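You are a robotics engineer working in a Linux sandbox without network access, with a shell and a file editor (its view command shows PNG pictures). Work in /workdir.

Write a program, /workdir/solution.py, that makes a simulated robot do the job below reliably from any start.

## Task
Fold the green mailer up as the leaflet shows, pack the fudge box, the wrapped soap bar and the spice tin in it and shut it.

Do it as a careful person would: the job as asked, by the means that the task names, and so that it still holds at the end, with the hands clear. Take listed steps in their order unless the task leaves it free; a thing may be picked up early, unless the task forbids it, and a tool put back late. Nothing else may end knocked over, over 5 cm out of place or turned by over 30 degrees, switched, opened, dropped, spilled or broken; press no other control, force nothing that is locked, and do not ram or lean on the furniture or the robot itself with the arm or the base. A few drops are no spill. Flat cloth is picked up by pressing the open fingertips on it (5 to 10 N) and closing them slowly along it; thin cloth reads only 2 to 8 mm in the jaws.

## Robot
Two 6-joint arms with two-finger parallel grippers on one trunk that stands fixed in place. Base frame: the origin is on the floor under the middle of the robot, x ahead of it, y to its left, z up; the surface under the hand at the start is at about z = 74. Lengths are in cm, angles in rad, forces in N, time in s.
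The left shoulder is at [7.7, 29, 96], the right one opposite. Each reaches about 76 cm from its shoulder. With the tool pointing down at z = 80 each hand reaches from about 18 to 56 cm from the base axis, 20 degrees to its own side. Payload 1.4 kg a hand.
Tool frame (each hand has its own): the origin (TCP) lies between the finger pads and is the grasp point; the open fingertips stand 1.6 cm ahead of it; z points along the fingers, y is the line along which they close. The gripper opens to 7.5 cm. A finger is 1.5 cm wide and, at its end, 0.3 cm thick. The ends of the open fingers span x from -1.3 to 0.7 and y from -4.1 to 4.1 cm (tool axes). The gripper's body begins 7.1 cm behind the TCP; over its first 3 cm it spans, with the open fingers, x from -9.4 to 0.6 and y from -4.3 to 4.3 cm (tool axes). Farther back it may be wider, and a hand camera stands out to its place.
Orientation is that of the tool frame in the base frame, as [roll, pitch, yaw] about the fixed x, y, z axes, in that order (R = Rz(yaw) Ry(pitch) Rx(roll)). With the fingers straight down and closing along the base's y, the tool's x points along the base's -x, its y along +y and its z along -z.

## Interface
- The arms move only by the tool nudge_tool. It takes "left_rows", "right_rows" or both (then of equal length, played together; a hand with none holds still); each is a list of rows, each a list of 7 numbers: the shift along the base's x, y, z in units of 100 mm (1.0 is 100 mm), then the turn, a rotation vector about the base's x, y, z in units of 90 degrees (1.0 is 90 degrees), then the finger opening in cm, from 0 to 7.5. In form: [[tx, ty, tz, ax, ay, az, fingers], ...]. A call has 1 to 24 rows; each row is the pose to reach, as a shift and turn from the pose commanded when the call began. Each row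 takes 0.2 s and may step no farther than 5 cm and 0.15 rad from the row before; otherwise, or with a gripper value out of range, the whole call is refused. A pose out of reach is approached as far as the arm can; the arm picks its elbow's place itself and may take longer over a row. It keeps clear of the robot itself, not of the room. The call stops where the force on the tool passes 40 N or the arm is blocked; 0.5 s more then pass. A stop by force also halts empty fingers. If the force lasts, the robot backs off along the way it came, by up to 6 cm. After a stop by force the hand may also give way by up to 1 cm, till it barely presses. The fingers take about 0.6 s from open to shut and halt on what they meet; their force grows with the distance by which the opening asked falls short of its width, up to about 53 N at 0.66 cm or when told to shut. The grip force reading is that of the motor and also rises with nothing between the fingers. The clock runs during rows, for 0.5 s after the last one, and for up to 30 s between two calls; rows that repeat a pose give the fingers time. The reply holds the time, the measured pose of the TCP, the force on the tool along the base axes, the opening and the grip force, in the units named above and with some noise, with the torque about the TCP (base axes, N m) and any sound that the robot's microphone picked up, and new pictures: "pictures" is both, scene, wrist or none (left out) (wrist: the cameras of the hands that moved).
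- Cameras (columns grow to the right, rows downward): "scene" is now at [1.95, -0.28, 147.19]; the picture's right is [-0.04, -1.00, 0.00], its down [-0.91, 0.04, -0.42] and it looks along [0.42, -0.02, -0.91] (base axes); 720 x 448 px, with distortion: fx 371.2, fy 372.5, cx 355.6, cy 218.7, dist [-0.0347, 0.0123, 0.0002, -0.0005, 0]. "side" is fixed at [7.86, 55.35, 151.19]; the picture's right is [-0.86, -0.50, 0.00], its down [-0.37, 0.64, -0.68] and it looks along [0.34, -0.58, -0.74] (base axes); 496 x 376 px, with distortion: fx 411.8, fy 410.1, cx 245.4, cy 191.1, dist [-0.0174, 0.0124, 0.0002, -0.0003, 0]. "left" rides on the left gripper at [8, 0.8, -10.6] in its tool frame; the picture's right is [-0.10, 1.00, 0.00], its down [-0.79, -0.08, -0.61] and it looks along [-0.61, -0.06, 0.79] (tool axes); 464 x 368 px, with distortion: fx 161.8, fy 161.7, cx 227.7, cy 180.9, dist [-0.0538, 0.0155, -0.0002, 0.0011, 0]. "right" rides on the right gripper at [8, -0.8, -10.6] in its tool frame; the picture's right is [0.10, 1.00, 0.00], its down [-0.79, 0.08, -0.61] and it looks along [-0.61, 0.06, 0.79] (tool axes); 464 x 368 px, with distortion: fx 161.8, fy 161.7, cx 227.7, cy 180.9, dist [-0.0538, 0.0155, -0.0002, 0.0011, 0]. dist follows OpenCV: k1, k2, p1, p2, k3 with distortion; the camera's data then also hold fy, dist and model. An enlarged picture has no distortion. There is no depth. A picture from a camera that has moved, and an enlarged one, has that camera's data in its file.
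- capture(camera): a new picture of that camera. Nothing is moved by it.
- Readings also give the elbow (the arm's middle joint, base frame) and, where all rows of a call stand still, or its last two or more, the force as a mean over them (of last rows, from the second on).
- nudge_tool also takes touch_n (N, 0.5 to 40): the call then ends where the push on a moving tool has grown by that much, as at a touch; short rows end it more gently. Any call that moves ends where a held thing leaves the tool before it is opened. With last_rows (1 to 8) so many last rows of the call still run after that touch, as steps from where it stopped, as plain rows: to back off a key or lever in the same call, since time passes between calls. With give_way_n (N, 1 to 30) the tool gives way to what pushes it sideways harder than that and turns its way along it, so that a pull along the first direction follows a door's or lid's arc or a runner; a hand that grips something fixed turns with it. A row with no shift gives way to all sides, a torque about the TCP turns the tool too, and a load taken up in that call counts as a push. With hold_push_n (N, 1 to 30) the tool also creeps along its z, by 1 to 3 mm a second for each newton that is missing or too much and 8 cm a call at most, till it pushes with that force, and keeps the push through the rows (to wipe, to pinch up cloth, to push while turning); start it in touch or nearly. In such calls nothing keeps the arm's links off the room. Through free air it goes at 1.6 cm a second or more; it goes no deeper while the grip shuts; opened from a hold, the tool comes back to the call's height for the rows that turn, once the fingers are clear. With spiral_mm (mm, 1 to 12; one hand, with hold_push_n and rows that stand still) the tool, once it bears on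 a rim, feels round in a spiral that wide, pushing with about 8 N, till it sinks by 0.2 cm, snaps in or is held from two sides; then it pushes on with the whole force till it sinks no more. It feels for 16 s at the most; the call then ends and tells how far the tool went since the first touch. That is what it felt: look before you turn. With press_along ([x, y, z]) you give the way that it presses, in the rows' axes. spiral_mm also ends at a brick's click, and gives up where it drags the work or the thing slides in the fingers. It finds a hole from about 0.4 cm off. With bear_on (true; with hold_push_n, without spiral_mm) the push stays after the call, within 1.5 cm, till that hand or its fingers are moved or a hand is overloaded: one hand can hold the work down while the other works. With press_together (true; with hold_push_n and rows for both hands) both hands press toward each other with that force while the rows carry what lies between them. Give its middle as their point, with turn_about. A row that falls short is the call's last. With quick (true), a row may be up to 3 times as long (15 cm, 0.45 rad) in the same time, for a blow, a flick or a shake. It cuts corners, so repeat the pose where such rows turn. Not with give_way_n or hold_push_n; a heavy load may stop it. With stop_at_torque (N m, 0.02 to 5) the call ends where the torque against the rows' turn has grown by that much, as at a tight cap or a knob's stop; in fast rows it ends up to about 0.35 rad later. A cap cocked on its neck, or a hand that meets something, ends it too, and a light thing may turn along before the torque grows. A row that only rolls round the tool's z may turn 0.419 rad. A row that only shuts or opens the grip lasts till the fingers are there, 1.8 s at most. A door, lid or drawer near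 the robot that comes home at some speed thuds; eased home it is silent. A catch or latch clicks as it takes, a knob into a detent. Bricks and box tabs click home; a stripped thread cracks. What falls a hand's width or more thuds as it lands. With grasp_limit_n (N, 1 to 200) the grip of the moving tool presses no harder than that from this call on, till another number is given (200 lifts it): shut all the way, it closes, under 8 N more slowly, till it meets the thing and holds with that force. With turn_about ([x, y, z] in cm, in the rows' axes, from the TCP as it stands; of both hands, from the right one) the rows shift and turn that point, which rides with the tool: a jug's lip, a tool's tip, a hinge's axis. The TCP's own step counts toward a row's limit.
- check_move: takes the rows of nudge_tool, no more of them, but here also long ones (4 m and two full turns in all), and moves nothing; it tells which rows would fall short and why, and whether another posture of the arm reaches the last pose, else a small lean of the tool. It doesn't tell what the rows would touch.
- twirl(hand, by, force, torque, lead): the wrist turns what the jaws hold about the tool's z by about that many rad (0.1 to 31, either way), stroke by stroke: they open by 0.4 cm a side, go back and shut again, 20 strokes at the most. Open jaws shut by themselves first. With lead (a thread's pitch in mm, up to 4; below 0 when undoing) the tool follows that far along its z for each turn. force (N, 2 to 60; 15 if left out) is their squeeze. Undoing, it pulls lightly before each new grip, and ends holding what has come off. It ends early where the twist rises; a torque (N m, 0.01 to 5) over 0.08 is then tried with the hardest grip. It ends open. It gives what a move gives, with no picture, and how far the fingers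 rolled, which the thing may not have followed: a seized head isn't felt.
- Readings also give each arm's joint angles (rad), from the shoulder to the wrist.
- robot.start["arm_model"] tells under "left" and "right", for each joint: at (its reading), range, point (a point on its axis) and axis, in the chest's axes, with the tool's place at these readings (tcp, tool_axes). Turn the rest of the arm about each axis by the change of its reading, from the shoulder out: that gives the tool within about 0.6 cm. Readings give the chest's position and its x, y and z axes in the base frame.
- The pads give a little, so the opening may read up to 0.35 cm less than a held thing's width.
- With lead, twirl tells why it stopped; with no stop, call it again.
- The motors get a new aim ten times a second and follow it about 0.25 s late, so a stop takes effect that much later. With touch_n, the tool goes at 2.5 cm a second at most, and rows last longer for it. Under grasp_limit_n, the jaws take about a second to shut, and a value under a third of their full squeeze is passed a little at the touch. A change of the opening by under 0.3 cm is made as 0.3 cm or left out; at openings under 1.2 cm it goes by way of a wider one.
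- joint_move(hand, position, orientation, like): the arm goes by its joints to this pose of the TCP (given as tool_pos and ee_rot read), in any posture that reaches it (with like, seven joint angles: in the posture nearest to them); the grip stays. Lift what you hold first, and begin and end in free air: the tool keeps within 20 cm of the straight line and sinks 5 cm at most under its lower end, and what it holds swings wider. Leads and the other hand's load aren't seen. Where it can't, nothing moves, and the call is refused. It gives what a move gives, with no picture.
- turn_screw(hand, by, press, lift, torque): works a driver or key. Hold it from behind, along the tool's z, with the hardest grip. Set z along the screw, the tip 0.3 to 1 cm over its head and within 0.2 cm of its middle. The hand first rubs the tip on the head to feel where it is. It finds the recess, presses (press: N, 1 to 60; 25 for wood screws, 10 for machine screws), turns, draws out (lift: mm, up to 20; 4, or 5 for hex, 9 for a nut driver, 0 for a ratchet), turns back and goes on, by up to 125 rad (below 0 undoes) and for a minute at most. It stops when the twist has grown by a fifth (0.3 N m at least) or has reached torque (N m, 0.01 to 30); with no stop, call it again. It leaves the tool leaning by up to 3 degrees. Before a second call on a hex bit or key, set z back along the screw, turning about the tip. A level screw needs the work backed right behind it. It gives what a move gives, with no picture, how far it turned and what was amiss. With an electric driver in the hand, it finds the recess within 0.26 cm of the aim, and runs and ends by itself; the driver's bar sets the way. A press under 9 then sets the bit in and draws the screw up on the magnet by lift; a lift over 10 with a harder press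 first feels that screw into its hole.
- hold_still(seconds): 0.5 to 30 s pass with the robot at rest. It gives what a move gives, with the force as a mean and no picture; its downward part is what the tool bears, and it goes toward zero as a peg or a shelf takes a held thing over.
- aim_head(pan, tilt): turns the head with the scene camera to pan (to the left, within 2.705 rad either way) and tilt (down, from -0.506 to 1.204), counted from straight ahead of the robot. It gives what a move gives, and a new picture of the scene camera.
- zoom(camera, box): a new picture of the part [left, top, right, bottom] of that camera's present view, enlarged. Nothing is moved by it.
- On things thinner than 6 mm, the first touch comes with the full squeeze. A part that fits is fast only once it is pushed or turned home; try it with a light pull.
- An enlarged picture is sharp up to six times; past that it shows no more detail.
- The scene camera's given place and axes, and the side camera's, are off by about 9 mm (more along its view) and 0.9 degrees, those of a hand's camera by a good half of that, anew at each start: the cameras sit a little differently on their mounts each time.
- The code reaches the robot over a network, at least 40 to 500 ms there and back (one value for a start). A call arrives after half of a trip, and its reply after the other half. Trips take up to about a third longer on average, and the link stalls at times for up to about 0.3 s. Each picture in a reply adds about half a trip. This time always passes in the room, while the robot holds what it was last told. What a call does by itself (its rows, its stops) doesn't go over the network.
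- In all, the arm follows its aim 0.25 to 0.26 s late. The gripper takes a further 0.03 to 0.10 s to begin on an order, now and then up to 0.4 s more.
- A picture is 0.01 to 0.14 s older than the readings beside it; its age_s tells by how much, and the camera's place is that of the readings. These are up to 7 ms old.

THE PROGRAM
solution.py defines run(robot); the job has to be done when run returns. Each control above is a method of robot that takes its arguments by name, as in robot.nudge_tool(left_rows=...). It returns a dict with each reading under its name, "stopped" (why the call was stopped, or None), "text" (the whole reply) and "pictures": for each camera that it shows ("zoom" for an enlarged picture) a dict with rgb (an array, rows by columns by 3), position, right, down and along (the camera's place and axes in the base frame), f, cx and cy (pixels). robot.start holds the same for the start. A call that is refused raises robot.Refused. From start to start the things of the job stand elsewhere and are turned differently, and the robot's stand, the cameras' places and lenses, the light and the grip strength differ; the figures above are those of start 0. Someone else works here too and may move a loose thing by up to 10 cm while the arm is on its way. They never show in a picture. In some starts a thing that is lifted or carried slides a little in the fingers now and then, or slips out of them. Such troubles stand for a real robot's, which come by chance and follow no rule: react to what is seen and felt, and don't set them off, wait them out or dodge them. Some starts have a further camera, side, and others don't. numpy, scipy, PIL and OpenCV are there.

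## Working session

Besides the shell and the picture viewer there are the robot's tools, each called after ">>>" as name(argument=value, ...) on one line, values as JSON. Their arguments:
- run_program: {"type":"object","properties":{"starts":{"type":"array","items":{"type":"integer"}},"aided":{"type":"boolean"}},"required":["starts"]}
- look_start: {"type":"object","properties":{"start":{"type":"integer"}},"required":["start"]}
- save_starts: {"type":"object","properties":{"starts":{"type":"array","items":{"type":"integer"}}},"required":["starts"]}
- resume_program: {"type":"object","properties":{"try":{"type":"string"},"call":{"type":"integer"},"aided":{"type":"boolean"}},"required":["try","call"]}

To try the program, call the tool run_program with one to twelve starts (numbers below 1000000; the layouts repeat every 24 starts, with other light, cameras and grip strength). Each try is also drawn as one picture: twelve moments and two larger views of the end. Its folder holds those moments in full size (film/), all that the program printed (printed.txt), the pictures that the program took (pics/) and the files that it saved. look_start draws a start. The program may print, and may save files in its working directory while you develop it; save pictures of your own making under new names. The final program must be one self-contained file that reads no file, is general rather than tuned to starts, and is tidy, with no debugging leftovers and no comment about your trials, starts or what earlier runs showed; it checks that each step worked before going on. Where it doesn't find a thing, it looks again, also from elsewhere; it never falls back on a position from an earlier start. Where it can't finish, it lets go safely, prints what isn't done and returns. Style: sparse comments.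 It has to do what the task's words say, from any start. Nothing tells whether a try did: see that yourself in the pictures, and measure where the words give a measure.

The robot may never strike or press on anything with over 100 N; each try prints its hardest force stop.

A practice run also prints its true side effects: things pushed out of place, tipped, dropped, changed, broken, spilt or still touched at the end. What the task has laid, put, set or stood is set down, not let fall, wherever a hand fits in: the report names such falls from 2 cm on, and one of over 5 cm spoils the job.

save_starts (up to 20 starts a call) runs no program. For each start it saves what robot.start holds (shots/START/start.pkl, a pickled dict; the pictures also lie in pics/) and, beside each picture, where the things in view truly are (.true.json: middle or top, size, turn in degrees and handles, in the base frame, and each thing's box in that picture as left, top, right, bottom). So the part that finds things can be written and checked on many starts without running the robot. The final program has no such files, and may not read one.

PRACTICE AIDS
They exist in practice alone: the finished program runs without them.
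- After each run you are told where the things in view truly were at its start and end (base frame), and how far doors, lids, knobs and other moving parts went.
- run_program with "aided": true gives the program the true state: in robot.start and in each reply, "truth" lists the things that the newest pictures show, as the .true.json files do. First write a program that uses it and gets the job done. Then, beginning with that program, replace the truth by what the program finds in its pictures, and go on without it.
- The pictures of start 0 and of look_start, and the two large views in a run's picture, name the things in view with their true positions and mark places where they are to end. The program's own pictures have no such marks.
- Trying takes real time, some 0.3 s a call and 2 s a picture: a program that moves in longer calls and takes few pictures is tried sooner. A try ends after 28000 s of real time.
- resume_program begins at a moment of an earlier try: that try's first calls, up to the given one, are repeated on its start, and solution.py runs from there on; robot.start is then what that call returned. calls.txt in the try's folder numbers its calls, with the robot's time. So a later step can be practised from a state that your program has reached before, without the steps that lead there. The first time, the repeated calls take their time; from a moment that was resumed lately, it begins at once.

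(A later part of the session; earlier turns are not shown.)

```bash
cd /workdir; cat src/c_vision.py src/d_eyes.py src/e_poses.py
```

```text
# ---------------------------------------------------------------- pictures

def edge_samples(step=0.7):
    """Points along the panels' outlines: the panel, the place, the direction, and the free room beyond."""
    rings = list(enumerate(OUTLINES))
    rings += [(0, vec(u, v) + vec((-0.22, 1), (0.22, 1), (0.22, -1), (-0.22, -1))) for u in (-9.17, 9.17) for v in (-2.95, 2.95)]
    found = []
    for panel, ring in rings:
        for a, b in zip(ring, np.roll(ring, -1, 0)):
            along, count = unit(b - a), max(1, round(norm(b - a) / step))
            for point in a + (b - a) * (np.arange(count)[:, None] + 0.5) / count:
                beyond = panel_at(point + vec(along[1], -along[0]) * vec(0.15, 0.5, 0.9)[:, None])
                kind = "cut" if beyond[0] in (-1, panel) else "crease"
                found.append((panel, [*point, 0], [*along, 0], "rim" if (beyond < 0).all() else kind))
    return map(np.array, zip(*found))


EDGE_PANEL, EDGE_POINT, EDGE_ALONG, EDGE_KIND = edge_samples()


def nudged(pose, change):
    return pose[0] + pose[1] @ change[:3], pose[1] @ turned(change[3:])


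class View:
    def __init__(self, picture, pose, balls=((), ())):
        self.pose, self.dist = pose, picture.get("dist")
        self.focus, self.centre = vec(picture["f"], picture.get("fy", picture["f"])), vec(picture["cx"], picture["cy"])
        self.image = cv2.GaussianBlur(picture["rgb"].astype(np.float32), (0, 0), 0.8)
        self.size = np.array(self.image.shape[1::-1])
        self.hidden = np.zeros(self.image.shape[:2], np.uint8)
        for centre, radius in zip(*balls):
            self.hide(centre, radius)

    def hide(self, centre, radius):
        toward = centre - self.pose[0]
        if toward @ self.pose[1][:, 2] > radius:
            ring = frame(toward, self.pose[1][:, 0])[:, :2] @ np.array(cos_sin(np.arange(0, 360, 30)))
            cv2.fillPoly(self.hidden, [self.pixels(centre + ring.T * radius).astype(np.int32)], 1)

    def pixels(self, points, pose=None):
        p, R = pose or self.pose
        seen = (points - p) @ R
        x, y = (seen[..., i] / np.maximum(seen[..., 2], 0.5) for i in (0, 1))
        if self.dist is not None:
            k1, k2, p1, p2 = self.dist[:4]
            r = np.minimum(x * x + y * y, 4)
            gain = 1 + k1 * r + k2 * r * r
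            x, y = x * gain + 2 * p1 * x * y + p2 * (r + 2 * x * x), y * gain + 2 * p2 * x * y + p1 * (r + 2 * y * y)
        return np.stack([x, y], -1) * self.focus + self.centre

    def sample(self, image, pixels):
        return cv2.remap(image, pixels.astype(np.float32), None, cv2.INTER_LINEAR, borderMode=cv2.BORDER_REPLICATE)

    def shows(self, pixels):
        cell = np.clip(pixels + 0.5, 0, self.size - 1).astype(int)
        return ((pixels > 3) & (pixels < self.size - 4)).all(-1) & (self.hidden[cell[..., 1], cell[..., 0]] == 0)

    def from_above(self, grid, height):
        """The logarithms of the colours at a grid of places at that height, and where they are in view."""
        pixels = self.pixels(np.dstack([grid, np.full(grid.shape[:2], TABLE + height)]))
        return np.log(self.sample(self.image, pixels) + 4), self.shows(pixels)

    def rim(self, points, along, pose, reach):
        """Where green gives way to another colour near these points of an outline."""
        at = self.pixels(points, pose)
        way = self.pixels(points + 0.05 * along, pose) - at
        way /= norm(way, axis=1, keepdims=True) + 1e-9
        out, steps = way[:, ::-1] * (-1, 1), np.arange(-reach - 2, reach + 2.1, 0.5)
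        line = at[:, None] + out[:, None] * steps[:, None]
        colour = sum(self.sample(self.image, line + way[:, None] * k) for k in (-1, 0, 1)) / 3 + 3
        excess, green = colour[..., 1] - colour[..., 0], np.log(colour[..., 1] / colour[..., 0])
        fall = excess[:, 2:-4] - excess[:, 4:-2]
        score = fall * (green[:, :-6] > 0.2) * (green[:, 6:] < 0.15) * np.exp(-(steps[3:-3] / reach) ** 2)
        i, k = np.arange(len(at)), np.clip(score.argmax(1), 1, score.shape[1] - 2)
        before, peak, after = (fall[i, k + j] for j in (-1, 0, 1))
        offset = steps[k + 3] + 0.5 * np.clip(0.5 * (before - after) / np.minimum(before - 2 * peak + after, -1e-3), -1, 1)
        found = at + out * offset[:, None]
        return (score[i, k] > 2) & self.shows(found) & ((points - pose[0]) @ pose[1][:, 2] > 3), found, out

    def resect(self, blank, pose, reaches, doubt):
        """The camera's pose as the flat blank's outline tells it, and the weight that this has."""
        points = blank.point(EDGE_POINT[EDGE_KIND == "rim"] + Z * CARD)
        along, change = EDGE_ALONG[EDGE_KIND == "rim"] @ blank.R.T, np.zeros(6)
        for reach in reaches:
            good, found, out = self.rim(points, along, nudged(pose, change), reach)

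            def misses(c):
                return np.r_[((self.pixels(points[good], nudged(pose, c)) - found[good]) * out[good]).sum(1), 0.3 * c / doubt]

            fit = least_squares(misses, change, loss="cauchy", f_scale=max(0.5, reach / 5), x_scale=doubt, max_nfev=12)
            change = fit.x
        if (np.abs(fit.fun) < 0.5).sum() < max(60, 0.7 * good.sum()):
            return None
        spread = np.linalg.inv(fit.jac.T @ fit.jac) * 0.5 ** 2 + np.diag(np.repeat([0.06, 0.002], 3) ** 2)
        return nudged(pose, change), np.linalg.cholesky(np.linalg.inv(spread)).T


CELL = 0.25
GRID = np.moveaxis(np.mgrid[10:90:CELL, -62:62:CELL], 0, -1)


def silhouette(view, mailer):
    """What the mailer covers of the table's grid, as this view sees it."""
    cover, eye = np.zeros(GRID.shape[:2], np.uint8), view.pose[0]
    for T, outline in zip(placements(mailer.state), OUTLINES):
        corners = carried(T, np.c_[outline, np.zeros(len(outline))]) - eye
        ground = (eye + corners * (TABLE + CARD - eye[2]) / corners[:, 2:])[:, :2]
        cv2.fillPoly(cover, [np.round((ground - GRID[0, 0])[:, ::-1] / CELL * 8).astype(np.int32)], 1, shift=3)
    return cover


def locate(view, mailer, turns):
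    """Shifts and turns the mailer to where its silhouette covers the green best."""
    colour, shown = view.from_above(GRID, CARD)
    green = (np.clip((colour[..., 1] - colour[..., 0] - 0.17) * 10, -1, 1) * shown).astype(np.float32)[::2, ::2]
    best = (-np.inf, mailer)
    for turn in turns:
        trial = mailer.at(42, 0, mailer.turn + turn)
        cover = silhouette(view, trial)[::2, ::2].astype(np.float32)
        kernel = (1.5 * cover - 0.5 * cv2.dilate(cover, np.ones((7, 7))))[:140, 54:194]
        match = cv2.filter2D(green, -1, kernel, anchor=(70, 64), borderType=cv2.BORDER_CONSTANT)
        i, j = np.unravel_index(match.argmax(), match.shape)
        best = max(best, (match[i, j] / cover.sum(), trial.at(*GRID[2 * i, 2 * j], trial.turn)), key=lambda b: b[0])
    return best


def table_edge(view, mailer):
    """How far ahead the bare top begins."""
    colour, shown = view.from_above(GRID, 0)
    warm = colour[..., 0] - colour[..., 2]
    bare = shown & (np.abs(GRID[..., 1]) < 42) & (cv2.dilate(silhouette(view, mailer), np.ones((9, 9))) == 0)
    wood = np.median(warm[bare & (np.abs(GRID[..., 0] - mailer.x + 2) < 6)])
    share = ((warm > 0.68 * wood) & bare).sum(1) / np.maximum(bare.sum(1), 1)
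    rise = np.convolve(share, np.repeat([1, -1], 12), "same")
    return GRID[np.argmax(rise * (GRID[:, 0, 0] > 13) * (GRID[:, 0, 0] < mailer.x)), 0, 0] + 0.5


def clutter(view, mailer, goods):
    """Points that fill what stands about: the leaflet, known by its green drawings, and large yellowish things."""
    colour, shown = view.from_above(GRID, 0)
    red, blue = (cv2.blur(colour[..., i] - colour[..., 1], (5, 5)) for i in (0, 2))
    rest = shown & (GRID[..., 0] > mailer.x - 8) & (cv2.dilate(silhouette(view, mailer), np.ones((13, 13))) == 0)
    for good in goods:
        rest &= norm(GRID - good.centre[:2], axis=-1) > 6.5
    yellow = -blue - red - np.median((-blue - red)[rest & (np.abs(GRID[..., 1]) < 30)])
    points = [np.zeros((0, 3))]
    for mask, close, least, grow, height in ((red < -0.2, 41, 10, 3, 26), (yellow > 0.12, 13, 60, 0.5, 9)):
        mask = cv2.morphologyEx((mask & rest).astype(np.uint8), cv2.MORPH_OPEN, np.ones((5, 5)))
        count, labels = cv2.connectedComponents(cv2.morphologyEx(mask, cv2.MORPH_CLOSE, np.ones((close, close))))
        for part in (labels == i for i in range(1, count)):
            if (part & (mask > 0)).sum() * CELL ** 2 > least:
                hull = cv2.fillConvexPoly(np.zeros_like(mask), cv2.convexHull(cv2.findNonZero(part.astype(np.uint8))), 1)
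                foot = GRID[::4, ::4][ndimage.distance_transform_edt(hull == 0)[::4, ::4] * CELL <= grow]
                points += [np.c_[foot, np.full(len(foot), TABLE + z)] for z in range(height + 1)]
    return np.concatenate(points)


# ---------------------------------------------------------------- the goods

class Good:
    """The tin, or one of the two blocks (the fudge box and the soap bar), its length turned from the base's x."""

    def __init__(self, kind, centre, turn, length=7.25):
        self.kind, self.centre, self.turn = kind, np.asarray(centre, float), turn
        self.size = vec(5, 5, 2) if kind == "tin" else vec(length, 4.5, 2)

    def ring(self, level, count=32):
        """Points round the top (level 1) or the foot (level -1)."""
        if self.kind == "tin":
            flat = np.array(cos_sin(np.arange(count) * 360 / count)).T
        else:
            flat = np.array([ramp(np.arange(count) * 4 / count, range(5), c) for c in ((1, -1, -1, 1, 1), (1, 1, -1, -1, 1))]).T
        return self.centre + (np.c_[flat, np.full(count, level)] * self.size / 2) @ rot(Z, self.turn).T

    def surface(self):
        top = self.ring(1)
        return np.concatenate([self.ring(-1), self.ring(0)] + [top + (top.mean(0) - top) * s for s in (0, 0.4, 0.8)])


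def find_goods(view, kind, count, allowed, floor=0.0):
    """The places that stand out most on all sides: red for the tin, bright for the blocks."""
    colour, shown = view.from_above(GRID, floor + 1.4)
    r, g, b = np.moveaxis(colour, -1, 0)
    if kind == "tin":
        like, turns = np.clip((r - g) - 0.8 * (g - b), 0, 0.6), (0,)
    else:
        like, turns = (r + g) / 2 - 0.25 * np.log(1.03 - np.exp((r + g) / 2) / 259), range(0, 180, 10)
        plain = (shown & (r > g - 0.1) & (r < g + 0.8)).astype(np.float32)
        around = cv2.GaussianBlur(like * plain, (0, 0), 14) / (cv2.GaussianBlur(plain, (0, 0), 14) + 1e-4)
        like = np.where(plain, like, np.maximum(like, around) if floor == 0 else like)
    half, cells, scores = Good(kind, TCP, 0).size[:2] / 2, np.moveaxis(np.mgrid[-26:27, -26:27], 0, -1) * CELL, []
    for turn in turns:
        local = cells @ rot(Z, turn)[:2, :2]
        beyond = np.abs(local) - half
        out = norm(local, axis=-1) - half[0] if kind == "tin" else beyond.max(-1)
        sides = [(beyond.argmax(-1) == axis) & (way * local[..., axis] > 0) for axis in (0, 1) for way in (-1, 1)]
        bands = [(side & (out < -0.3) & (out > -1.5), side & (out > 0.4) & (out < 1.5)) for side in sides]
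        steps = np.sort([cv2.filter2D(like.astype(np.float32), -1, inner / inner.sum() - outer / outer.sum()) for inner, outer in bands], 0)
        scores.append(0.7 * steps[0] + 0.3 * steps[1])
    scores, goods = np.array(scores) * (allowed & (cv2.erode(shown.astype(np.uint8), np.ones((13, 13))) > 0)), []
    while len(goods) < count and scores.max() > 0.16:
        k, i, j = np.unravel_index(scores.argmax(), scores.shape)
        goods.append(sharpened(view, kind, vec(*GRID[i, j], turns[k]), floor))
        goods[-1].contrast = scores.max()
        scores[:, norm(GRID - GRID[i, j], axis=-1) < 4.2] = 0
    return goods


def sharpened(view, kind, place, floor):
    """The good near this place whose outline lies best on the picture's edges."""
    logs = np.log(view.image + 6)
    slope = [cv2.Sobel(logs, cv2.CV_32F, *order) for order in ((1, 0), (0, 1))]

    def good_at(place):
        return Good(kind, (*place[:2], TABLE + floor + 1), place[2], place[3])

    def sharpness(place):
        total = 0
        for level, weight in ((1, 1), (-1, 0.5)):
            ring = good_at(place).ring(level, 48)
            way, middle = np.roll(ring, -1, 0) - ring, (np.roll(ring, -1, 0) + ring) / 2
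            seen = (level > 0) | ((np.cross(way, Z) * (view.pose[0] - middle)).sum(1) > 0)
            at = view.pixels(middle[seen])
            way = view.pixels((middle + 0.1 * way)[seen]) - at
            across = view.sample(slope[0], at[None])[0] * way[:, 1:] - view.sample(slope[1], at[None])[0] * way[:, :1]
            total += weight * np.sqrt(norm(across, axis=1) / norm(way, axis=1)).mean()
        return total

    place = np.r_[place, 7.25]
    for step, count in ((0.2, 3), (0.08, 1), (0.04, 1)):
        moves = np.mgrid[-count:count + 1, -count:count + 1, -1:2, 0:1].reshape(4, -1).T * vec(1, 1, 20 * (kind != "tin"), 0) * step
        place = max(place + np.unique(moves, axis=0), key=sharpness)
        place = max((np.r_[place[:3], length] for length in (7, 7.5)), key=sharpness)
    return good_at(place)


# ---------------------------------------------------------------- the cameras

def camera_pose(picture):
    axes = np.stack([picture["right"], picture["down"], picture["along"]], 1)
    return np.array(picture["position"], float), Rotation.from_matrix(axes).as_matrix()


def change_between(pose, other):
    return np.r_[(other[0] - pose[0]) @ pose[1], rotvec(pose[1].T @ other[1])]


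class Eyes:
    """The cameras. The flat blank serves as a gauge for how they and the arms truly sit."""
    HEAD_DOUBT, HAND_DOUBT = np.repeat([1, 0.016], 3), np.repeat([1, 0.1], 3)

    def __init__(self, body):
        self.body, self.robot, self.fix = body, body.robot, np.zeros(6)
        self.told = {h: change_between(body.arm[h].reading, camera_pose(self.robot.start["pictures"][h])) for h in HANDS}
        self.mount = dict(self.told)

    def balls(self):
        centres, radii = map(np.concatenate, zip(*(arm.kin.spheres(arm.q, arm.width) for arm in self.body.arm.values())))
        return centres, radii * 1.15 + 0.4

    def survey(self, pan=0.0, tilt=1.12):
        picture = self.robot.aim_head(pan=pan, tilt=tilt)["pictures"]["scene"]
        self.head = camera_pose(picture)
        self.wide = View(picture, nudged(self.head, self.fix), self.balls())
        return self.wide

    def close_up(self, points, margin=3):
        pixels = self.wide.pixels(np.concatenate([points + margin * (X + Y), points - margin * (X + Y)]))
        box = np.r_[np.clip(pixels.min(0), 0, self.wide.size - 60), np.clip(pixels.max(0), 60, self.wide.size)]
        picture = self.robot.zoom(camera="scene", box=[int(v) for v in box])["pictures"]["zoom"]
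        return View(picture, nudged(camera_pose(picture), self.fix), self.balls())

    def wrist(self, h):
        picture, arm = self.robot.capture(camera=h)["pictures"][h], self.body.arm[h]
        p, R = camera_pose(picture)
        tool = R @ turned(self.told[h][3:]).T
        arm.q = arm.nominal.solve(p - tool @ self.told[h][:3], tool, arm.q)[0]
        return View(picture, nudged(arm.kin.pose(arm.q), self.mount[h]), self.balls())

    def gauge_head(self, blank):
        view = self.close_up(blank.surface(), 4)
        found = view.resect(blank, view.pose, (25, 15, 8, 4, 3, 3), self.HEAD_DOUBT * 2)
        if found is None:
            raise Stuck("the mailer doesn't look like a flat blank")
        (p, R), turn = found[0], -np.degrees(rotvec(found[0][1] @ self.head[1].T)[2])
        self.fix = change_between(self.head, (blank.origin + rot(Z, turn) @ (p - blank.origin), rot(Z, turn) @ R))
        return blank.at(blank.x, blank.y, blank.turn + turn)

    def sight(self, h, blank):
        view = self.wrist(h)
        found = view.resect(blank, view.pose, (25, 25, 15, 15, 8, 4, 3, 3), self.HAND_DOUBT)
        return [(self.body.arm[h].q, *found)] if found else []

    def gauge_arm(self, h, sights):
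        """The joints' offsets, the shift and tilt of the arm's foot, and the camera's seat that explain the sights."""
        doubt, usual = np.repeat([0.04, 2, 0.007, 0.5, 0.008], [6, 3, 2, 3, 3]), np.eye(17)[10] * -0.017

        def model(c):
            seat = change_between((TCP, np.eye(3)), nudged(nudged((TCP, np.eye(3)), self.told[h]), c[11:]))
            return self.body.arm[h].nominal.corrected(c[:6], c[6:9], c[9:11]), seat

        def misses(c):
            kin, seat = model(c)
            seen = [weight @ change_between(pose, nudged(kin.pose(q), seat)) for q, pose, weight in sights]
            return np.concatenate(seen + [(c - usual) / doubt])

        return model(least_squares(misses, usual, loss="soft_l1", f_scale=2, x_scale=doubt).x)

    def gauge_arms(self, blank, sights):
        """Fits both arms, then shifts everything so that the readings are right on the whole."""
        errors = []
        for h, arm in self.body.arm.items():
            arm.kin, self.mount[h] = self.gauge_arm(h, sights[h])
            errors += [arm.kin.pose(q)[0] - arm.nominal.pose(q)[0] for q, _, _ in sights[h]]
        shift = -np.mean(errors, 0) * (X + Y)
        for arm in self.body.arm.values():
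            arm.kin = arm.kin.corrected(0, shift, (0, 0))
        self.fix[:3] += shift @ self.head[1]
        return blank.at(blank.x + shift[0], blank.y + shift[1], blank.turn)

    def mailer(self, expected, changed):
        return follow(self.close_up(expected.surface(), 5), expected, changed)

    def goods(self, kind, count, allowed, floor=0.0):
        """Goods among the allowed places of the table's grid, each measured anew in an enlarged picture."""
        rough = find_goods(self.wide, kind, count, allowed, floor)
        near = [allowed & (norm(GRID - good.centre[:2], axis=-1) < 1.5) for good in rough]
        return [new for good, where in zip(rough, near)
                for new in find_goods(self.close_up(good.centre[None], 10), kind, 1, where, floor)]


# ---------------------------------------------------------------- where the fingers go
# Each is a goal for hand h at mailer m, written for the right hand in the mailer's axes.

FRONT, OUTWARD = -Y, X
LID_HINGE, LID_LENGTH = vec(0, 5.65, 6.25), 11.05


def lean(tilt, bearing=0):
    """The fingers' way for a hand that leans by tilt: at bearing 0 outward, at 90 toward the robot."""
    (c, s), (out, front) = cos_sin(tilt), cos_sin(bearing)
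    return -vec(s * out, -s * front, c)


def slant(out, front):
    return -vec(np.tan(rad(out)), -np.tan(rad(front)), 1)


def tilted(out, front):
    R = rot(Y, out) @ rot(X, front)
    return -R[:, 2], -R[:, 1]


def finger(grip, which):
    return vec(0, which * grip / 2, 1.6)


def panel_axes(flat, inner, fold):
    """The way along a panel and its inner normal, once it is folded from these."""
    c, s = cos_sin(fold)
    return flat * c + inner * s, inner * c - flat * s


def at_side_edge(m, h, fold, u, z, push, lift):
    along, normal = panel_axes(OUTWARD, Z, fold)
    aslant = rot(Z, 9)
    return m.goal(h, vec(u - 6.4, 0, z) + 6.4 * along, aslant @ slant(min(15, 85 - fold), -9), aslant @ FRONT, 7.5,
                  normal * lift - along * push, finger(7.5, -1))


def round_inner_wall(m, h, depth, grip, slope, front):
    along = panel_axes(OUTWARD, Z, slope)[0]
    return m.goal(h, vec(16.5, 0, CARD) + along * (6 - depth), panel_axes(-along, Y, front)[0], FRONT, grip)


def at_front_wall(m, h, fold, gain, gap=0):
    """The front finger's pad lifts the wall by its edge, and later its tip pushes on the face."""
    along, normal = panel_axes(FRONT, Z, fold)
    front, grip = ramp(fold, [60, 150], [18, 8]), ramp(fold, [50, 100], [7.5, 4])
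    below = min(1.6, 6.3 * np.sin(rad(m["front"])))
    tip = along * 6.3 + below * slant(0, front) if fold < 72 else along * 4.65 - normal * 0.2
    force = normal * gain * ramp(fold - m["front"], [0, 15, 60, 80], [0, 4.2, 4.5, 5.5]) - along * ramp(fold, [30, 60], [6, 0])
    return m.goal(h, vec(5, -5.65 - gap, 0.15) + tip, slant(ramp(fold, [20, 110], [14, 27]), front), OUTWARD, grip,
                  force, finger(grip, 1))


def under_lid(m, h, fold, gain, r, u, gap=0):
    along, normal = panel_axes(Y, Z, fold)
    tip = vec(u, 5.65, 0.15) + along * r - normal * (ramp(fold, [20, 70, 110], [2.6, 1.2, 0.6]) + gap)
    way = lean(ramp(fold, [20, 70, 120, 160], [58, 55, 40, 25]), ramp(fold, [20, 60, 110, 150], [5, -10, -10, 0]))
    return m.goal(h, np.maximum(tip, (-99, -99, 1.5)), way, FRONT, 0, normal * gain * 27 / r)


def on_back_wall(m, h, fold, r, press):
    return m.goal(h, vec(3, 5.65, 0.5) + panel_axes(Y, Z, fold)[0] * r, slant(15, -3), FRONT, 0, -press * Z)


def at_ear(m, h, wall, fold, gain, gap=0):
    back = wall == "back"
    give = ramp(fold, [0, 20, 60, 100, 140, 175], [0, 3, 3, 0, -6, -14]) * (gain > 0)
    up, inner = panel_axes(Y if back else FRONT, Z, m[wall] + give)
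    along, normal = panel_axes(OUTWARD, inner, fold)
    tip = (vec(9.5, 5.65 if back else -5.65, 0.15) + up * (ramp(fold, [90, 150], [2.2, 1.5]) + 0.4 * back)
           + along * ramp(fold, [0, 40, 100, 150], [3.4, 2.8, 2.8, 3.5]) - normal * (0.6 + gap))
    if back:
        tilt, bearing, roll = (ramp(fold, [20, 45, 60, 80, 100, 140, 160], row) for row in (
            [55, 50, 45, 45, 45, 45, 45], [-6, 25, 48, 65, 72, 76, 76], [8, 10, 5, 15, 35, 52, 55]))
        z = lean(tilt, bearing)
        x = rot(-z, roll) @ frame(z, rot(Z, -bearing) @ FRONT)[:, 0]
    else:
        z = slant(ramp(fold, [-30, 0, 90], [5, 10, 25]), ramp(fold, [0, 90, 170], [10, 12, 5]))
        x = rot(Z, np.clip(fold, 30, 90)) @ -OUTWARD
    return m.goal(h, tip, z, x, 0, normal * gain * ramp(fold, [60, 130, 175], [1.3, 2, 3]))


def round_ear(m, h, wall, fold, grip, press=0, u=9.7):
    back = wall == "back"
    up, inner = panel_axes(Y if back else FRONT, Z, fold)
    tilt = 40 - 0.7 * (92 - fold) if back else 18 + 0.7 * (92 - fold)
    return m.goal(h, vec(u, 5.65 if back else -5.65, 0.15) + up * 2.6 + inner * 3.7, *tilted(0, tilt), grip, -press * Z, TCP)


def lifting_side(m, h, fold, slope, r, grip, lift=0):
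    along, normal = panel_axes(OUTWARD, Z, fold)
    tip = vec(9.8, 0, 0.15) + along * 6.77 + panel_axes(OUTWARD, Z, slope)[0] * r
    return m.goal(h, tip, *tilted(90 - slope, 25), grip, normal * lift)


def rolling_side(m, h, u, z, out, grip, push=0, press=0):
    """The outer finger stands the outer wall up while the inner one rolls the inner wall over."""
    return m.goal(h, vec(u, ramp(out, [28, 55], [3.1, 1.5]), z), *tilted(out, ramp(out, [0, 28, 55], [49, 42, 30])), grip,
                  vec(-push, 0, -press), finger(grip, -1))


def astride_side(m, h, z, grip, press=0, out=0):
    return m.goal(h, vec(9.55, 3.1 - 1.15 * max(z - 2.5, 0), z), *tilted(out, 49), grip, -press * Z)


def round_wing(m, h, fold, grip, r=4.0):
    up, inner = panel_axes(Z, FRONT, lid_tilt(m))
    along = panel_axes(OUTWARD, inner, fold)[0]
    return m.goal(h, LID_HINGE + OUTWARD * 8.73 + up * 7.2 + along * r, panel_axes(-up, -along, 55)[0], along, grip, at=TCP)


def round_lid(m, h, fold, u, ahead, grip, r=6.8, force=(0, 0, 0)):
    """From the side, with the front fingertip that far ahead of the lid."""
    up, inner = panel_axes(Z, FRONT, fold)
    return m.goal(h, LID_HINGE + OUTWARD * u + up * r + inner * ahead, panel_axes(-up, -OUTWARD, 58)[0], up, grip,
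                  force, finger(grip, -1))


def lid_tilt(m):
    return m["back"] + m["lid"] - 90


def on_outside(lid, r, flap=0, s=0):
    """A point on the outside of the lid, or of its flap."""
    along, inner = panel_axes(Z, FRONT, lid + flap)
    return LID_HINGE + OUTWARD * 3 + panel_axes(Z, FRONT, lid)[0] * r + along * s - inner * 0.15


def from_top(tilt, out):
    return panel_axes(-panel_axes(Z, FRONT, tilt)[0], -OUTWARD, out)[0], OUTWARD


def at_flap(m, h, fold, grip, s=2.6, press=0, lid=0, tilt=None):
    """Round the flap, or, with a tilt of its own, with the rear finger on it."""
    return m.goal(h, on_outside(lid, LID_LENGTH, fold - lid, s), *from_top(tilt or fold, 10), grip, -press * Z,
                  finger(grip, -1) if tilt else TIP)


def over_corner(m, h, lid, flap, s, r, gap, press=0, least_tilt=0):
    """The front finger on the flap and the rear one on the lid."""
    front, inner = on_outside(lid, LID_LENGTH, flap, s), panel_axes(Z, FRONT, lid)[1]
    span = on_outside(lid, r) - front
    tilt = max(least_tilt, np.degrees(np.arctan2(span[2], span[1])))
    grip = min(7.5, span @ inner / (panel_axes(Y, Z, tilt)[0] @ inner) + gap)
    return m.goal(h, front, *from_top(tilt, 16), grip, -press * Z, finger(grip, 1))


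def on_lid(m, h, lid, r, press=0, tilt=0, grip=7.5):
    return m.goal(h, on_outside(lid, r), *from_top(tilt, 10), grip, -press * Z, finger(grip, -1))


def parked(h):
    return Goal(vec(27, -40 * SIDE[h], 98), frame(-Z, -X), 0)


def round_good(kind, foot, axes, grip):
    """The hand leans along the first of the good's axes and closes along the second."""
    tilt, off = (30, 0.6) if kind == "tin" else (24, 1.3)
    return Goal(foot + axes @ vec(off, 0, 2.1), axes @ frame(panel_axes(-Z, -X, tilt)[0], X), grip)


SIGHTS = [((12, 0, 10), lean(0), FRONT), ((22, 0, 7), lean(15), FRONT), ((14, -4, 12), tilted(45, 25)[0], FRONT),
          ((11, 3, 7), tilted(0, 49)[0], FRONT), ((12, -8, 14), slant(10, -10), FRONT), ((20, -8, 16), lean(10), FRONT - X),
          ((11, 6, 10), lean(55, -10), FRONT), ((10, 3, 13), lean(58), Z), ((13, 2, 13), lean(55), OUTWARD),
          ((13, -3, 15), slant(16, 20), OUTWARD), ((15, -2, 9), tilted(0, 20)[0], OUTWARD), ((15, -4, 7), slant(18, 4), OUTWARD)]
```

```bash
cd /workdir; sed -n 1,300p src/f_job.py
```

```text
# ---------------------------------------------------------------- the job

# Room that the mailer and the fingers need on the table, as half widths and spans of v.
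LID_FLAT = [(14.8, -11.8, 22.5), (8.5, 20, 28.3)]
ROOM_FLAT, ROOM_CREASED = LID_FLAT + [(22.9, -5.4, 5.4), (25.3, -2, 4)], LID_FLAT + [(20, -5.4, 5.4)]
ROOM_WALLED, ROOM_BOX = [(23, -6, 6), (15.5, -8, 10)], [(15, -12, 10)]


def inner_roll(m, h):
    return m[h + " top"] + m[h + " inner"]


class Hands:
    """Moves that all steps share."""

    def __init__(self, robot):
        self.body = Body(robot)
        self.eyes = Eyes(self.body)
        self.m, self.edge, self.clutter, self.goods, self.holding = None, None, np.zeros((0, 3)), [], {}

    def things(self):
        return np.concatenate([self.clutter] + [good.surface() for good in self.goods])

    def room(self, h):
        other = self.body.arm[OTHER[h]]
        return Room(np.r_[self.things(), self.m.surface()], other.kin.spheres(other.q, other.width))

    def awkwardness(self, h, goals):
        """For each goal, how far it is out of reach and how near it brings the arm to things."""
        kin, room, costs = self.body.arm[h].kin, self.room(h), []
        for goal in goals:
            q, miss = kin.reach(goal)
            centres, radii = kin.spheres(q, goal.grip)
            costs.append(30 * miss + (np.maximum(2.5 + radii - room.clearance(centres), 0) ** 2).sum() + abs(q[5]))
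        return costs

    def go(self, goals, load=0, **options):
        ways = {h: self.room(h).route(self.body.arm[h], goal, load) for h, goal in goals.items()}
        self.body.move(ways, 3.5, **options)

    def one(self, h, goals, speed, rest=0, **options):
        self.body.move({h: goals}, speed, rest, **options)

    def both(self, pose, ways, speed, rest=0):
        """Both hands through the poses with these arguments."""
        self.body.move({h: [pose(h, *args) for args in ways] for h in HANDS}, speed, rest)

    def approach(self, goals, distance):
        self.go({h: goal.backed(distance) for h, goal in goals.items()})
        self.body.move({h: [goal] for h, goal in goals.items()}, 2.5)

    def park(self, *hands):
        away = [h for h in hands if norm(self.body.arm[h].here.p - parked(h).p) > 4]
        if away:
            self.go({h: parked(h) for h in away})

    def hold(self, h, tip, z, x, press):
        """Holds the mailer down with shut fingers, and sees where it lies then."""
        goal = self.m.goal(h, vec(*tip, CARD), z, x, 0)
        self.approach({h: goal.backed(2)}, 8)
        self.holding[h] = goal.pushing(-press * Z)
        self.one(h, [goal, self.holding[h]], 1, 1)
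        self.look({"base": 0})

    def release(self):
        for h in list(self.holding):
            goal = self.holding.pop(h)
            self.one(h, [goal.slack(), goal.backed(10)], 2)

    def let_go(self):
        """After a stop: opens the fingers a little and draws the hands back the way they point."""
        self.holding = {}
        for h, arm in self.body.arm.items():
            arm.contact = TIP
            if norm(arm.here.p - parked(h).p) > 4:
                grip = min(7.5, arm.width + 1.5)
                for goal in (arm.here.opened(grip), arm.here.opened(grip).backed(8), arm.here.opened(grip).raised(9)):
                    try:
                        self.one(h, [goal], 1.5, 2, grasp_limit_n=200)
                    except Stopped:
                        continue
                    if norm(goal.p - arm.here.p) < 3 and arm.point()[2] > TABLE + 7:
                        break

    def look(self, expected=None):
        expected = expected or {}
        self.m = self.eyes.mailer(self.m.folded(expected), expected)

    def sweep(self, h, pose, start, legs, speed=1.2):
        """Folds a panel leg by leg, pushing harder where the hand lags, while the other hand holds against it."""
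        gain, hold = 1, self.holding[OTHER[h]]
        for leg in ([start], *legs):
            folds = [fold for fold in leg if fold >= start]
            if folds:
                goals = [pose(fold, gain) for fold in folds]
                self.body.move({h: goals, OTHER[h]: [hold.pushing(-0.6 * goal.force * (X + Y)) for goal in goals]}, speed)
                push = pose(folds[-1], 1).force - pose(folds[-1], 0).force
                if norm(push) > 1:
                    gain = np.clip(self.body.arm[h].exerted @ push / (push @ push), 0.8, 1.8)
        self.one(OTHER[h], [hold], 1)

    def place_costs(self, places, needs, nearest, farthest):
        x, y, turn = places.T[..., None]
        things = np.unique(np.round(self.things()[:, :2]), axis=0)
        (c, s), dx, dy = cos_sin(turn), things[:, 0] - x, things[:, 1] - y
        u, v = np.abs(dx * s - dy * c), dx * c + dy * s
        gap = np.min([np.maximum(u - half, np.maximum(low - v, v - high)).min(1, initial=9) for half, low, high in needs], 0)
        x, y, turn = places.T
        return 4 * np.maximum(1.5 - gap, 0) + np.maximum(np.maximum(nearest - x, x - farthest), 0) + 0.3 * np.abs(y) + 0.2 * np.abs(turn)

    def best_place(self, needs, nearest, farthest, turns=(0,)):
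        xs = np.arange(nearest - 3, farthest + 3.1, 1)
        places = np.stack(np.meshgrid(xs, np.arange(-5, 5.1), turns), -1).reshape(-1, 3)
        costs = self.place_costs(places, needs, nearest, farthest)
        best = np.argmin(costs + 0.02 * np.abs(places[:, 0] - np.clip(self.m.x, nearest + 0.6, farthest - 0.6)))
        return self.m.at(*places[best]), costs[best]

    def bring(self, needs, nearest, farthest, turns=(0,)):
        """Slides the mailer to where it lies square, between these distances and clear of other things."""
        for _ in range(3):
            to, cost = self.best_place(needs, nearest, farthest, turns)
            if self.place_costs(self.m.state[None, :3], needs, nearest, farthest)[0] < cost + 1.2:
                return
            self.slide_box(to) if self.m["left outer"] > 75 else self.slide_blank(to)
            self.m = to
            self.park(*HANDS)
            self.look()
            if needs is ROOM_FLAT:
                self.find_goods()

    def slide_blank(self, to):
        m = self.m
        v, span = (-2.3, 7.5) if m["front"] > 45 else (np.clip(38 - m.x, -2, 9 if m["back"] < 5 else 1), 8.5)
        spots = {h: vec(0, v, CARD) + rot(Z, -(m.turn + to.turn) / 2) @ X * span * SIDE[h] for h in HANDS}

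        def on(h, place, z=0, force=TCP):
            R = to.goal(h, TCP, slant(10, 10), FRONT).R
            return Goal(place.point(spots[h] + z * Z) - R @ TIP, R, 0, force)

        self.approach({h: on(h, m).backed(2) for h in HANDS}, 7)
        self.both(on, [(m,), (m, 0, -5 * Z)], 1.5, 1)
        change = to.state[:3] - m.state[:3]
        count = int(max(norm(change[:2]), abs(change[2]) / 5) / 2.5) + 2
        for share in [*(np.arange(count) + 1) / count, 1]:
            place = m.at(*m.state[:3] + change * vec(min(1, 1.5 * share), min(1, 1.5 * share), share))
            pull = {h: np.clip(arm.exerted, -6, 6) * (X + Y) for h, arm in self.body.arm.items()}
            self.body.move({h: [on(h, place, 0, pull[h] - 5 * Z)] for h in HANDS}, 1.5)
        self.body.move({h: [on(h, to), on(h, to).backed(9)] for h in HANDS}, 2)

    def slide_box(self, to):
        m = self.m
        self.go({h: astride_side(m, h, 8.5, 3.5) for h in HANDS})
        self.both(lambda h, *args: astride_side(m, h, *args), [(2.5, 3.5), (2.5, 0.6)], 1.5, 2)
        self.both(lambda h, *args: astride_side(to, h, *args), [(2.5, 0.6)], 1, 1)
        self.body.settle(*HANDS)
        self.both(lambda h, *args: astride_side(to, h, *args), [(2.5, 3.5), (2.5, 3.5), (8.5, 3.5)], 1.5)

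    def find_goods(self):
        view = self.eyes.survey()
        free = (GRID[..., 0] > self.edge + 1) & (GRID[..., 0] < 66) & (np.abs(GRID[..., 1]) < 54)
        free &= cv2.dilate(silhouette(view, self.m), np.ones((5, 5))) == 0
        self.goods = [good for kind, count in self.unpacked.items() for good in self.eyes.goods(kind, count, free)]


class Job(Hands):
    def __init__(self, robot):
        super().__init__(robot)
        self.unpacked, self.packed = {"block": 2, "tin": 1}, []

    def achieve(self, what, done, step, *args, expected=None, tries=4):
        """Repeats a step, and looks after each try, till it is seen to be done."""
        for _ in range(tries):
            if done(self.m):
                return
            try:
                step(*args)
                self.park(*(h for h in HANDS if h not in self.holding))
                self.release()
            except Stopped as why:
                print(f"{step.__name__} was stopped: {why}")
                self.let_go()
            self.park(*HANDS)
            self.look(expected)
        if not done(self.m):
            raise Stuck(what)

    def run(self):
        self.size_up()
        self.fold_tray()
        for kind, u in (("block", 5.4), ("block", -5.4), ("tin", 0)):
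            count = len(self.packed)
            self.achieve("not all goods are packed", lambda m: len(self.packed) > count, self.pack, kind, u, tries=6)
        self.shut_lid()

    def size_up(self):
        self.body.move({h: [parked(h)] for h in HANDS}, 3.5)
        for pan, tilt in ((0, 1.12), (0, 0.95), (0.3, 1.1), (-0.3, 1.1)):
            view = self.eyes.survey(pan, tilt)
            score, blank = locate(view, Mailer([40, 0, 0]), range(-180, 180, 6))
            if score > 0.5:
                break
        else:
            raise Stuck("the mailer wasn't found")
        blank = self.eyes.gauge_head(locate(view, blank, range(-4, 5))[1])
        place, sights = blank.at(np.clip(blank.x + 3, 35, 41), np.clip(blank.y, -4, 4)), {h: [] for h in HANDS}
        for sight in SIGHTS:
            self.both(lambda h: place.goal(h, *sight, 0), [()], 4, 1)
            for h in HANDS:
                sights[h] += self.eyes.sight(h, blank)
        self.m = self.eyes.gauge_arms(blank, sights)
        self.park(*HANDS)
        view = self.eyes.survey()
        self.edge = min(table_edge(view, self.m), self.m.x - 13)
        self.find_goods()
        self.clutter = clutter(view, self.m, self.goods)
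        self.look()

    # ------------------------------------------------------------ the tray

    def fold_tray(self):
        self.achieve("the inner walls aren't raised", lambda m: min(inner_roll(m, h) for h in HANDS) > 22,
                     self.raise_inner_walls, expected={f"{h} {part}": 20 for h in HANDS for part in ("top", "inner")})
        self.achieve("the long creases aren't started", lambda m: min(m["front"], m["back"]) > 9,
                     self.start_creases, expected={"front": 15, "back": 14, "base": 14})
        self.achieve("the front wall isn't up", lambda m: m["front"] > 74, self.fold_front, expected={"front": 82})
        self.achieve("the back wall isn't raised", lambda m: m["back"] > 36, self.raise_back, expected={"back": 50, "base": 0})
        self.achieve("the back wall isn't up", lambda m: m["back"] > 74, self.fold_back, expected={"back": 82})
        for h in ("right", "left"):
            ears = [f"{h} {wall} ear" for wall in ("back", "front")]
            self.achieve(f"the {h} ears aren't in", lambda m: min(m[ear] for ear in ears) > 66,
                         self.fold_ears, h, expected=dict.fromkeys(ears, 82))
        for h in ("left", "right"):
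            self.achieve(f"the {h} wing is in the way", lambda m: m[h + " wing"] < 6, self.push_wing_back, h, expected={h + " wing": -4})
            self.achieve(f"the {h} outer wall isn't up", lambda m: m[h + " outer"] > 28, self.lift_side, h, expected={h + " outer": 43})
        for h in ("right", "left"):
            parts = [f"{h} {part}" for part in ("outer", "top", "inner", "front ear", "back ear")] + ["front", "back"]
            self.achieve(f"the {h} wing is in the way", lambda m: m[h + " wing"] < 6, self.push_wing_back, h, expected={h + " wing": -4})
            self.achieve(f"the {h} inner wall isn't rolled in", lambda m: m[h + " outer"] > 78 and inner_roll(m, h) > 160,
                         self.roll_side, h, expected=dict.fromkeys(parts, 89))

    def raise_inner_walls(self):
        """Squeezes the blank between its ends and leads the ends upward, so that the inner walls fold."""
        self.bring(ROOM_FLAT, max(30, self.edge + 8), 44, (-10, -5, 0, 5, 10))
        m = self.m
        start = {h: inner_roll(m, h) if inner_roll(m, h) > 9 else 0 for h in HANDS}
        u, z = dict.fromkeys(HANDS, 22.5), {h: -0.7 if start[h] else 0 for h in HANDS}

        def edge(h, fold, gap, push, lift):
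            return at_side_edge(m, h, max(fold, start[h]), u[h] + gap, z[h], push, lift * (fold >= start[h]))

        def tips(axis):
            return {h: m.local(arm.point(finger(7.5, -SIDE[h])), h)[axis] for h, arm in self.body.arm.items() if not start[h]}

        self.go({h: edge(h, 0, 1.6, 0, 0).raised(4) for h in HANDS})
        self.both(edge, [(0, 1.6, 0, 0), (0, 1.6, 0, -6)], 1, 1)
        z.update(tips(2))
        if max(z.values()) > 1:
            raise Stopped("a finger came down on something")
        self.both(edge, [(0, 1.6, 0, -1), (0, 0, 2, -1.5), (0, 0, 6, -2), (0, 0, 11, -4)], 1)
        u.update(tips(0))
        self.both(edge, [(fold, 0, push, min(1.2, fold / 10)) for fold, push in
                         ((8, 11), (18, 11), (30, 10), (42, 9), (55, 8), (70, 7), (85, 6))] + [(85, 0, 0, 0)], 1.5)
        self.both(lambda h, tip, tilt: m.goal(h, tip, lean(tilt), FRONT, 7.5, at=finger(7.5, -1)),
                  [((17.5, 0, 8), 5), ((23, 0, 8), 20)], 1.5)

    def start_creases(self):
        """Holds the blank by its inner walls and bends its front wall and then its back wall against the table."""
        m, edge = self.m, self.edge
        end = self.best_place(ROOM_CREASED, max(32.5, edge + 15), max(34, edge + 16.5))[0]

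        def held(h, x, pitch, lift, slope, front, grip=0, depth=4.2):
            return round_inner_wall(end.at(x, end.y).pitched(pitch, lift), h, depth, grip, slope, front)

        self.go({h: round_inner_wall(m, h, -2, 7.5, 50, -12) for h in HANDS})
        self.both(lambda h, *args: round_inner_wall(m, h, *args), [(4.2, 7.5, 58, -12)], 2)
        self.both(lambda h, *args: round_inner_wall(m, h, *args), [(4.2, grip, 58, -12) for grip in (7.5, 4, 0)], 0.7, 2)
        if min(arm.width for arm in self.body.arm.values()) < 0.08:
            raise Stopped("an inner wall isn't in the fingers")
        first, nose, tail = max(31, edge + 13), max(37.5, edge + 16), max(30, edge + 8)
        self.both(held, [(ramp(pitch, [0, 58], [first, nose]), -pitch, ramp(pitch, [0, 25, 58], [0.3, -1.3, -1]), 50, -12)
                         for pitch in (0, 12, 25, 42, 58)] + [((nose + tail) / 2, -30, 1, 50, -12), (tail, 0, 0, 55, -12)], 1.5)
        self.body.fingers(dict.fromkeys(HANDS, 1.5), 2)
        self.both(held, [(tail, 0, 0, 55, 12, 1.5)], 1.5)
        self.body.fingers(dict.fromkeys(HANDS, 0), 2)
        self.both(held, [(tail - pitch / 25, pitch, ramp(pitch, [0, 25], [0, -0.8]), 65, 12) for pitch in (0, 15, 33, 52)]
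                  + [(tail, 25, 1, 60, 12), (end.x, 0, 0.3, 42, 12)], 1.5)
        self.m = end
        self.body.fingers(dict.fromkeys(HANDS, 2.5), 2)
        self.both(held, [(end.x, 0, 0, 42, 12, 3.5, 2), (end.x, 0, 0, 45, 12, 4, -4)], 2)

    def fold_front(self):
        self.bring(ROOM_CREASED, max(32.5, self.edge + 14.5), max(35, self.edge + 17))
        self.hold("left", (4, 1.2), slant(18, 0), FRONT, 28)
        m, h = self.m, "right"

        def pressing(fold, force):
            return at_front_wall(m, h, fold, 0).pushing(m.R @ vec(0, 0.1, -1) * force)

        near = at_front_wall(m, h, m["front"], 0, 1.8).slack()
        self.go({h: near.raised(7)})
```

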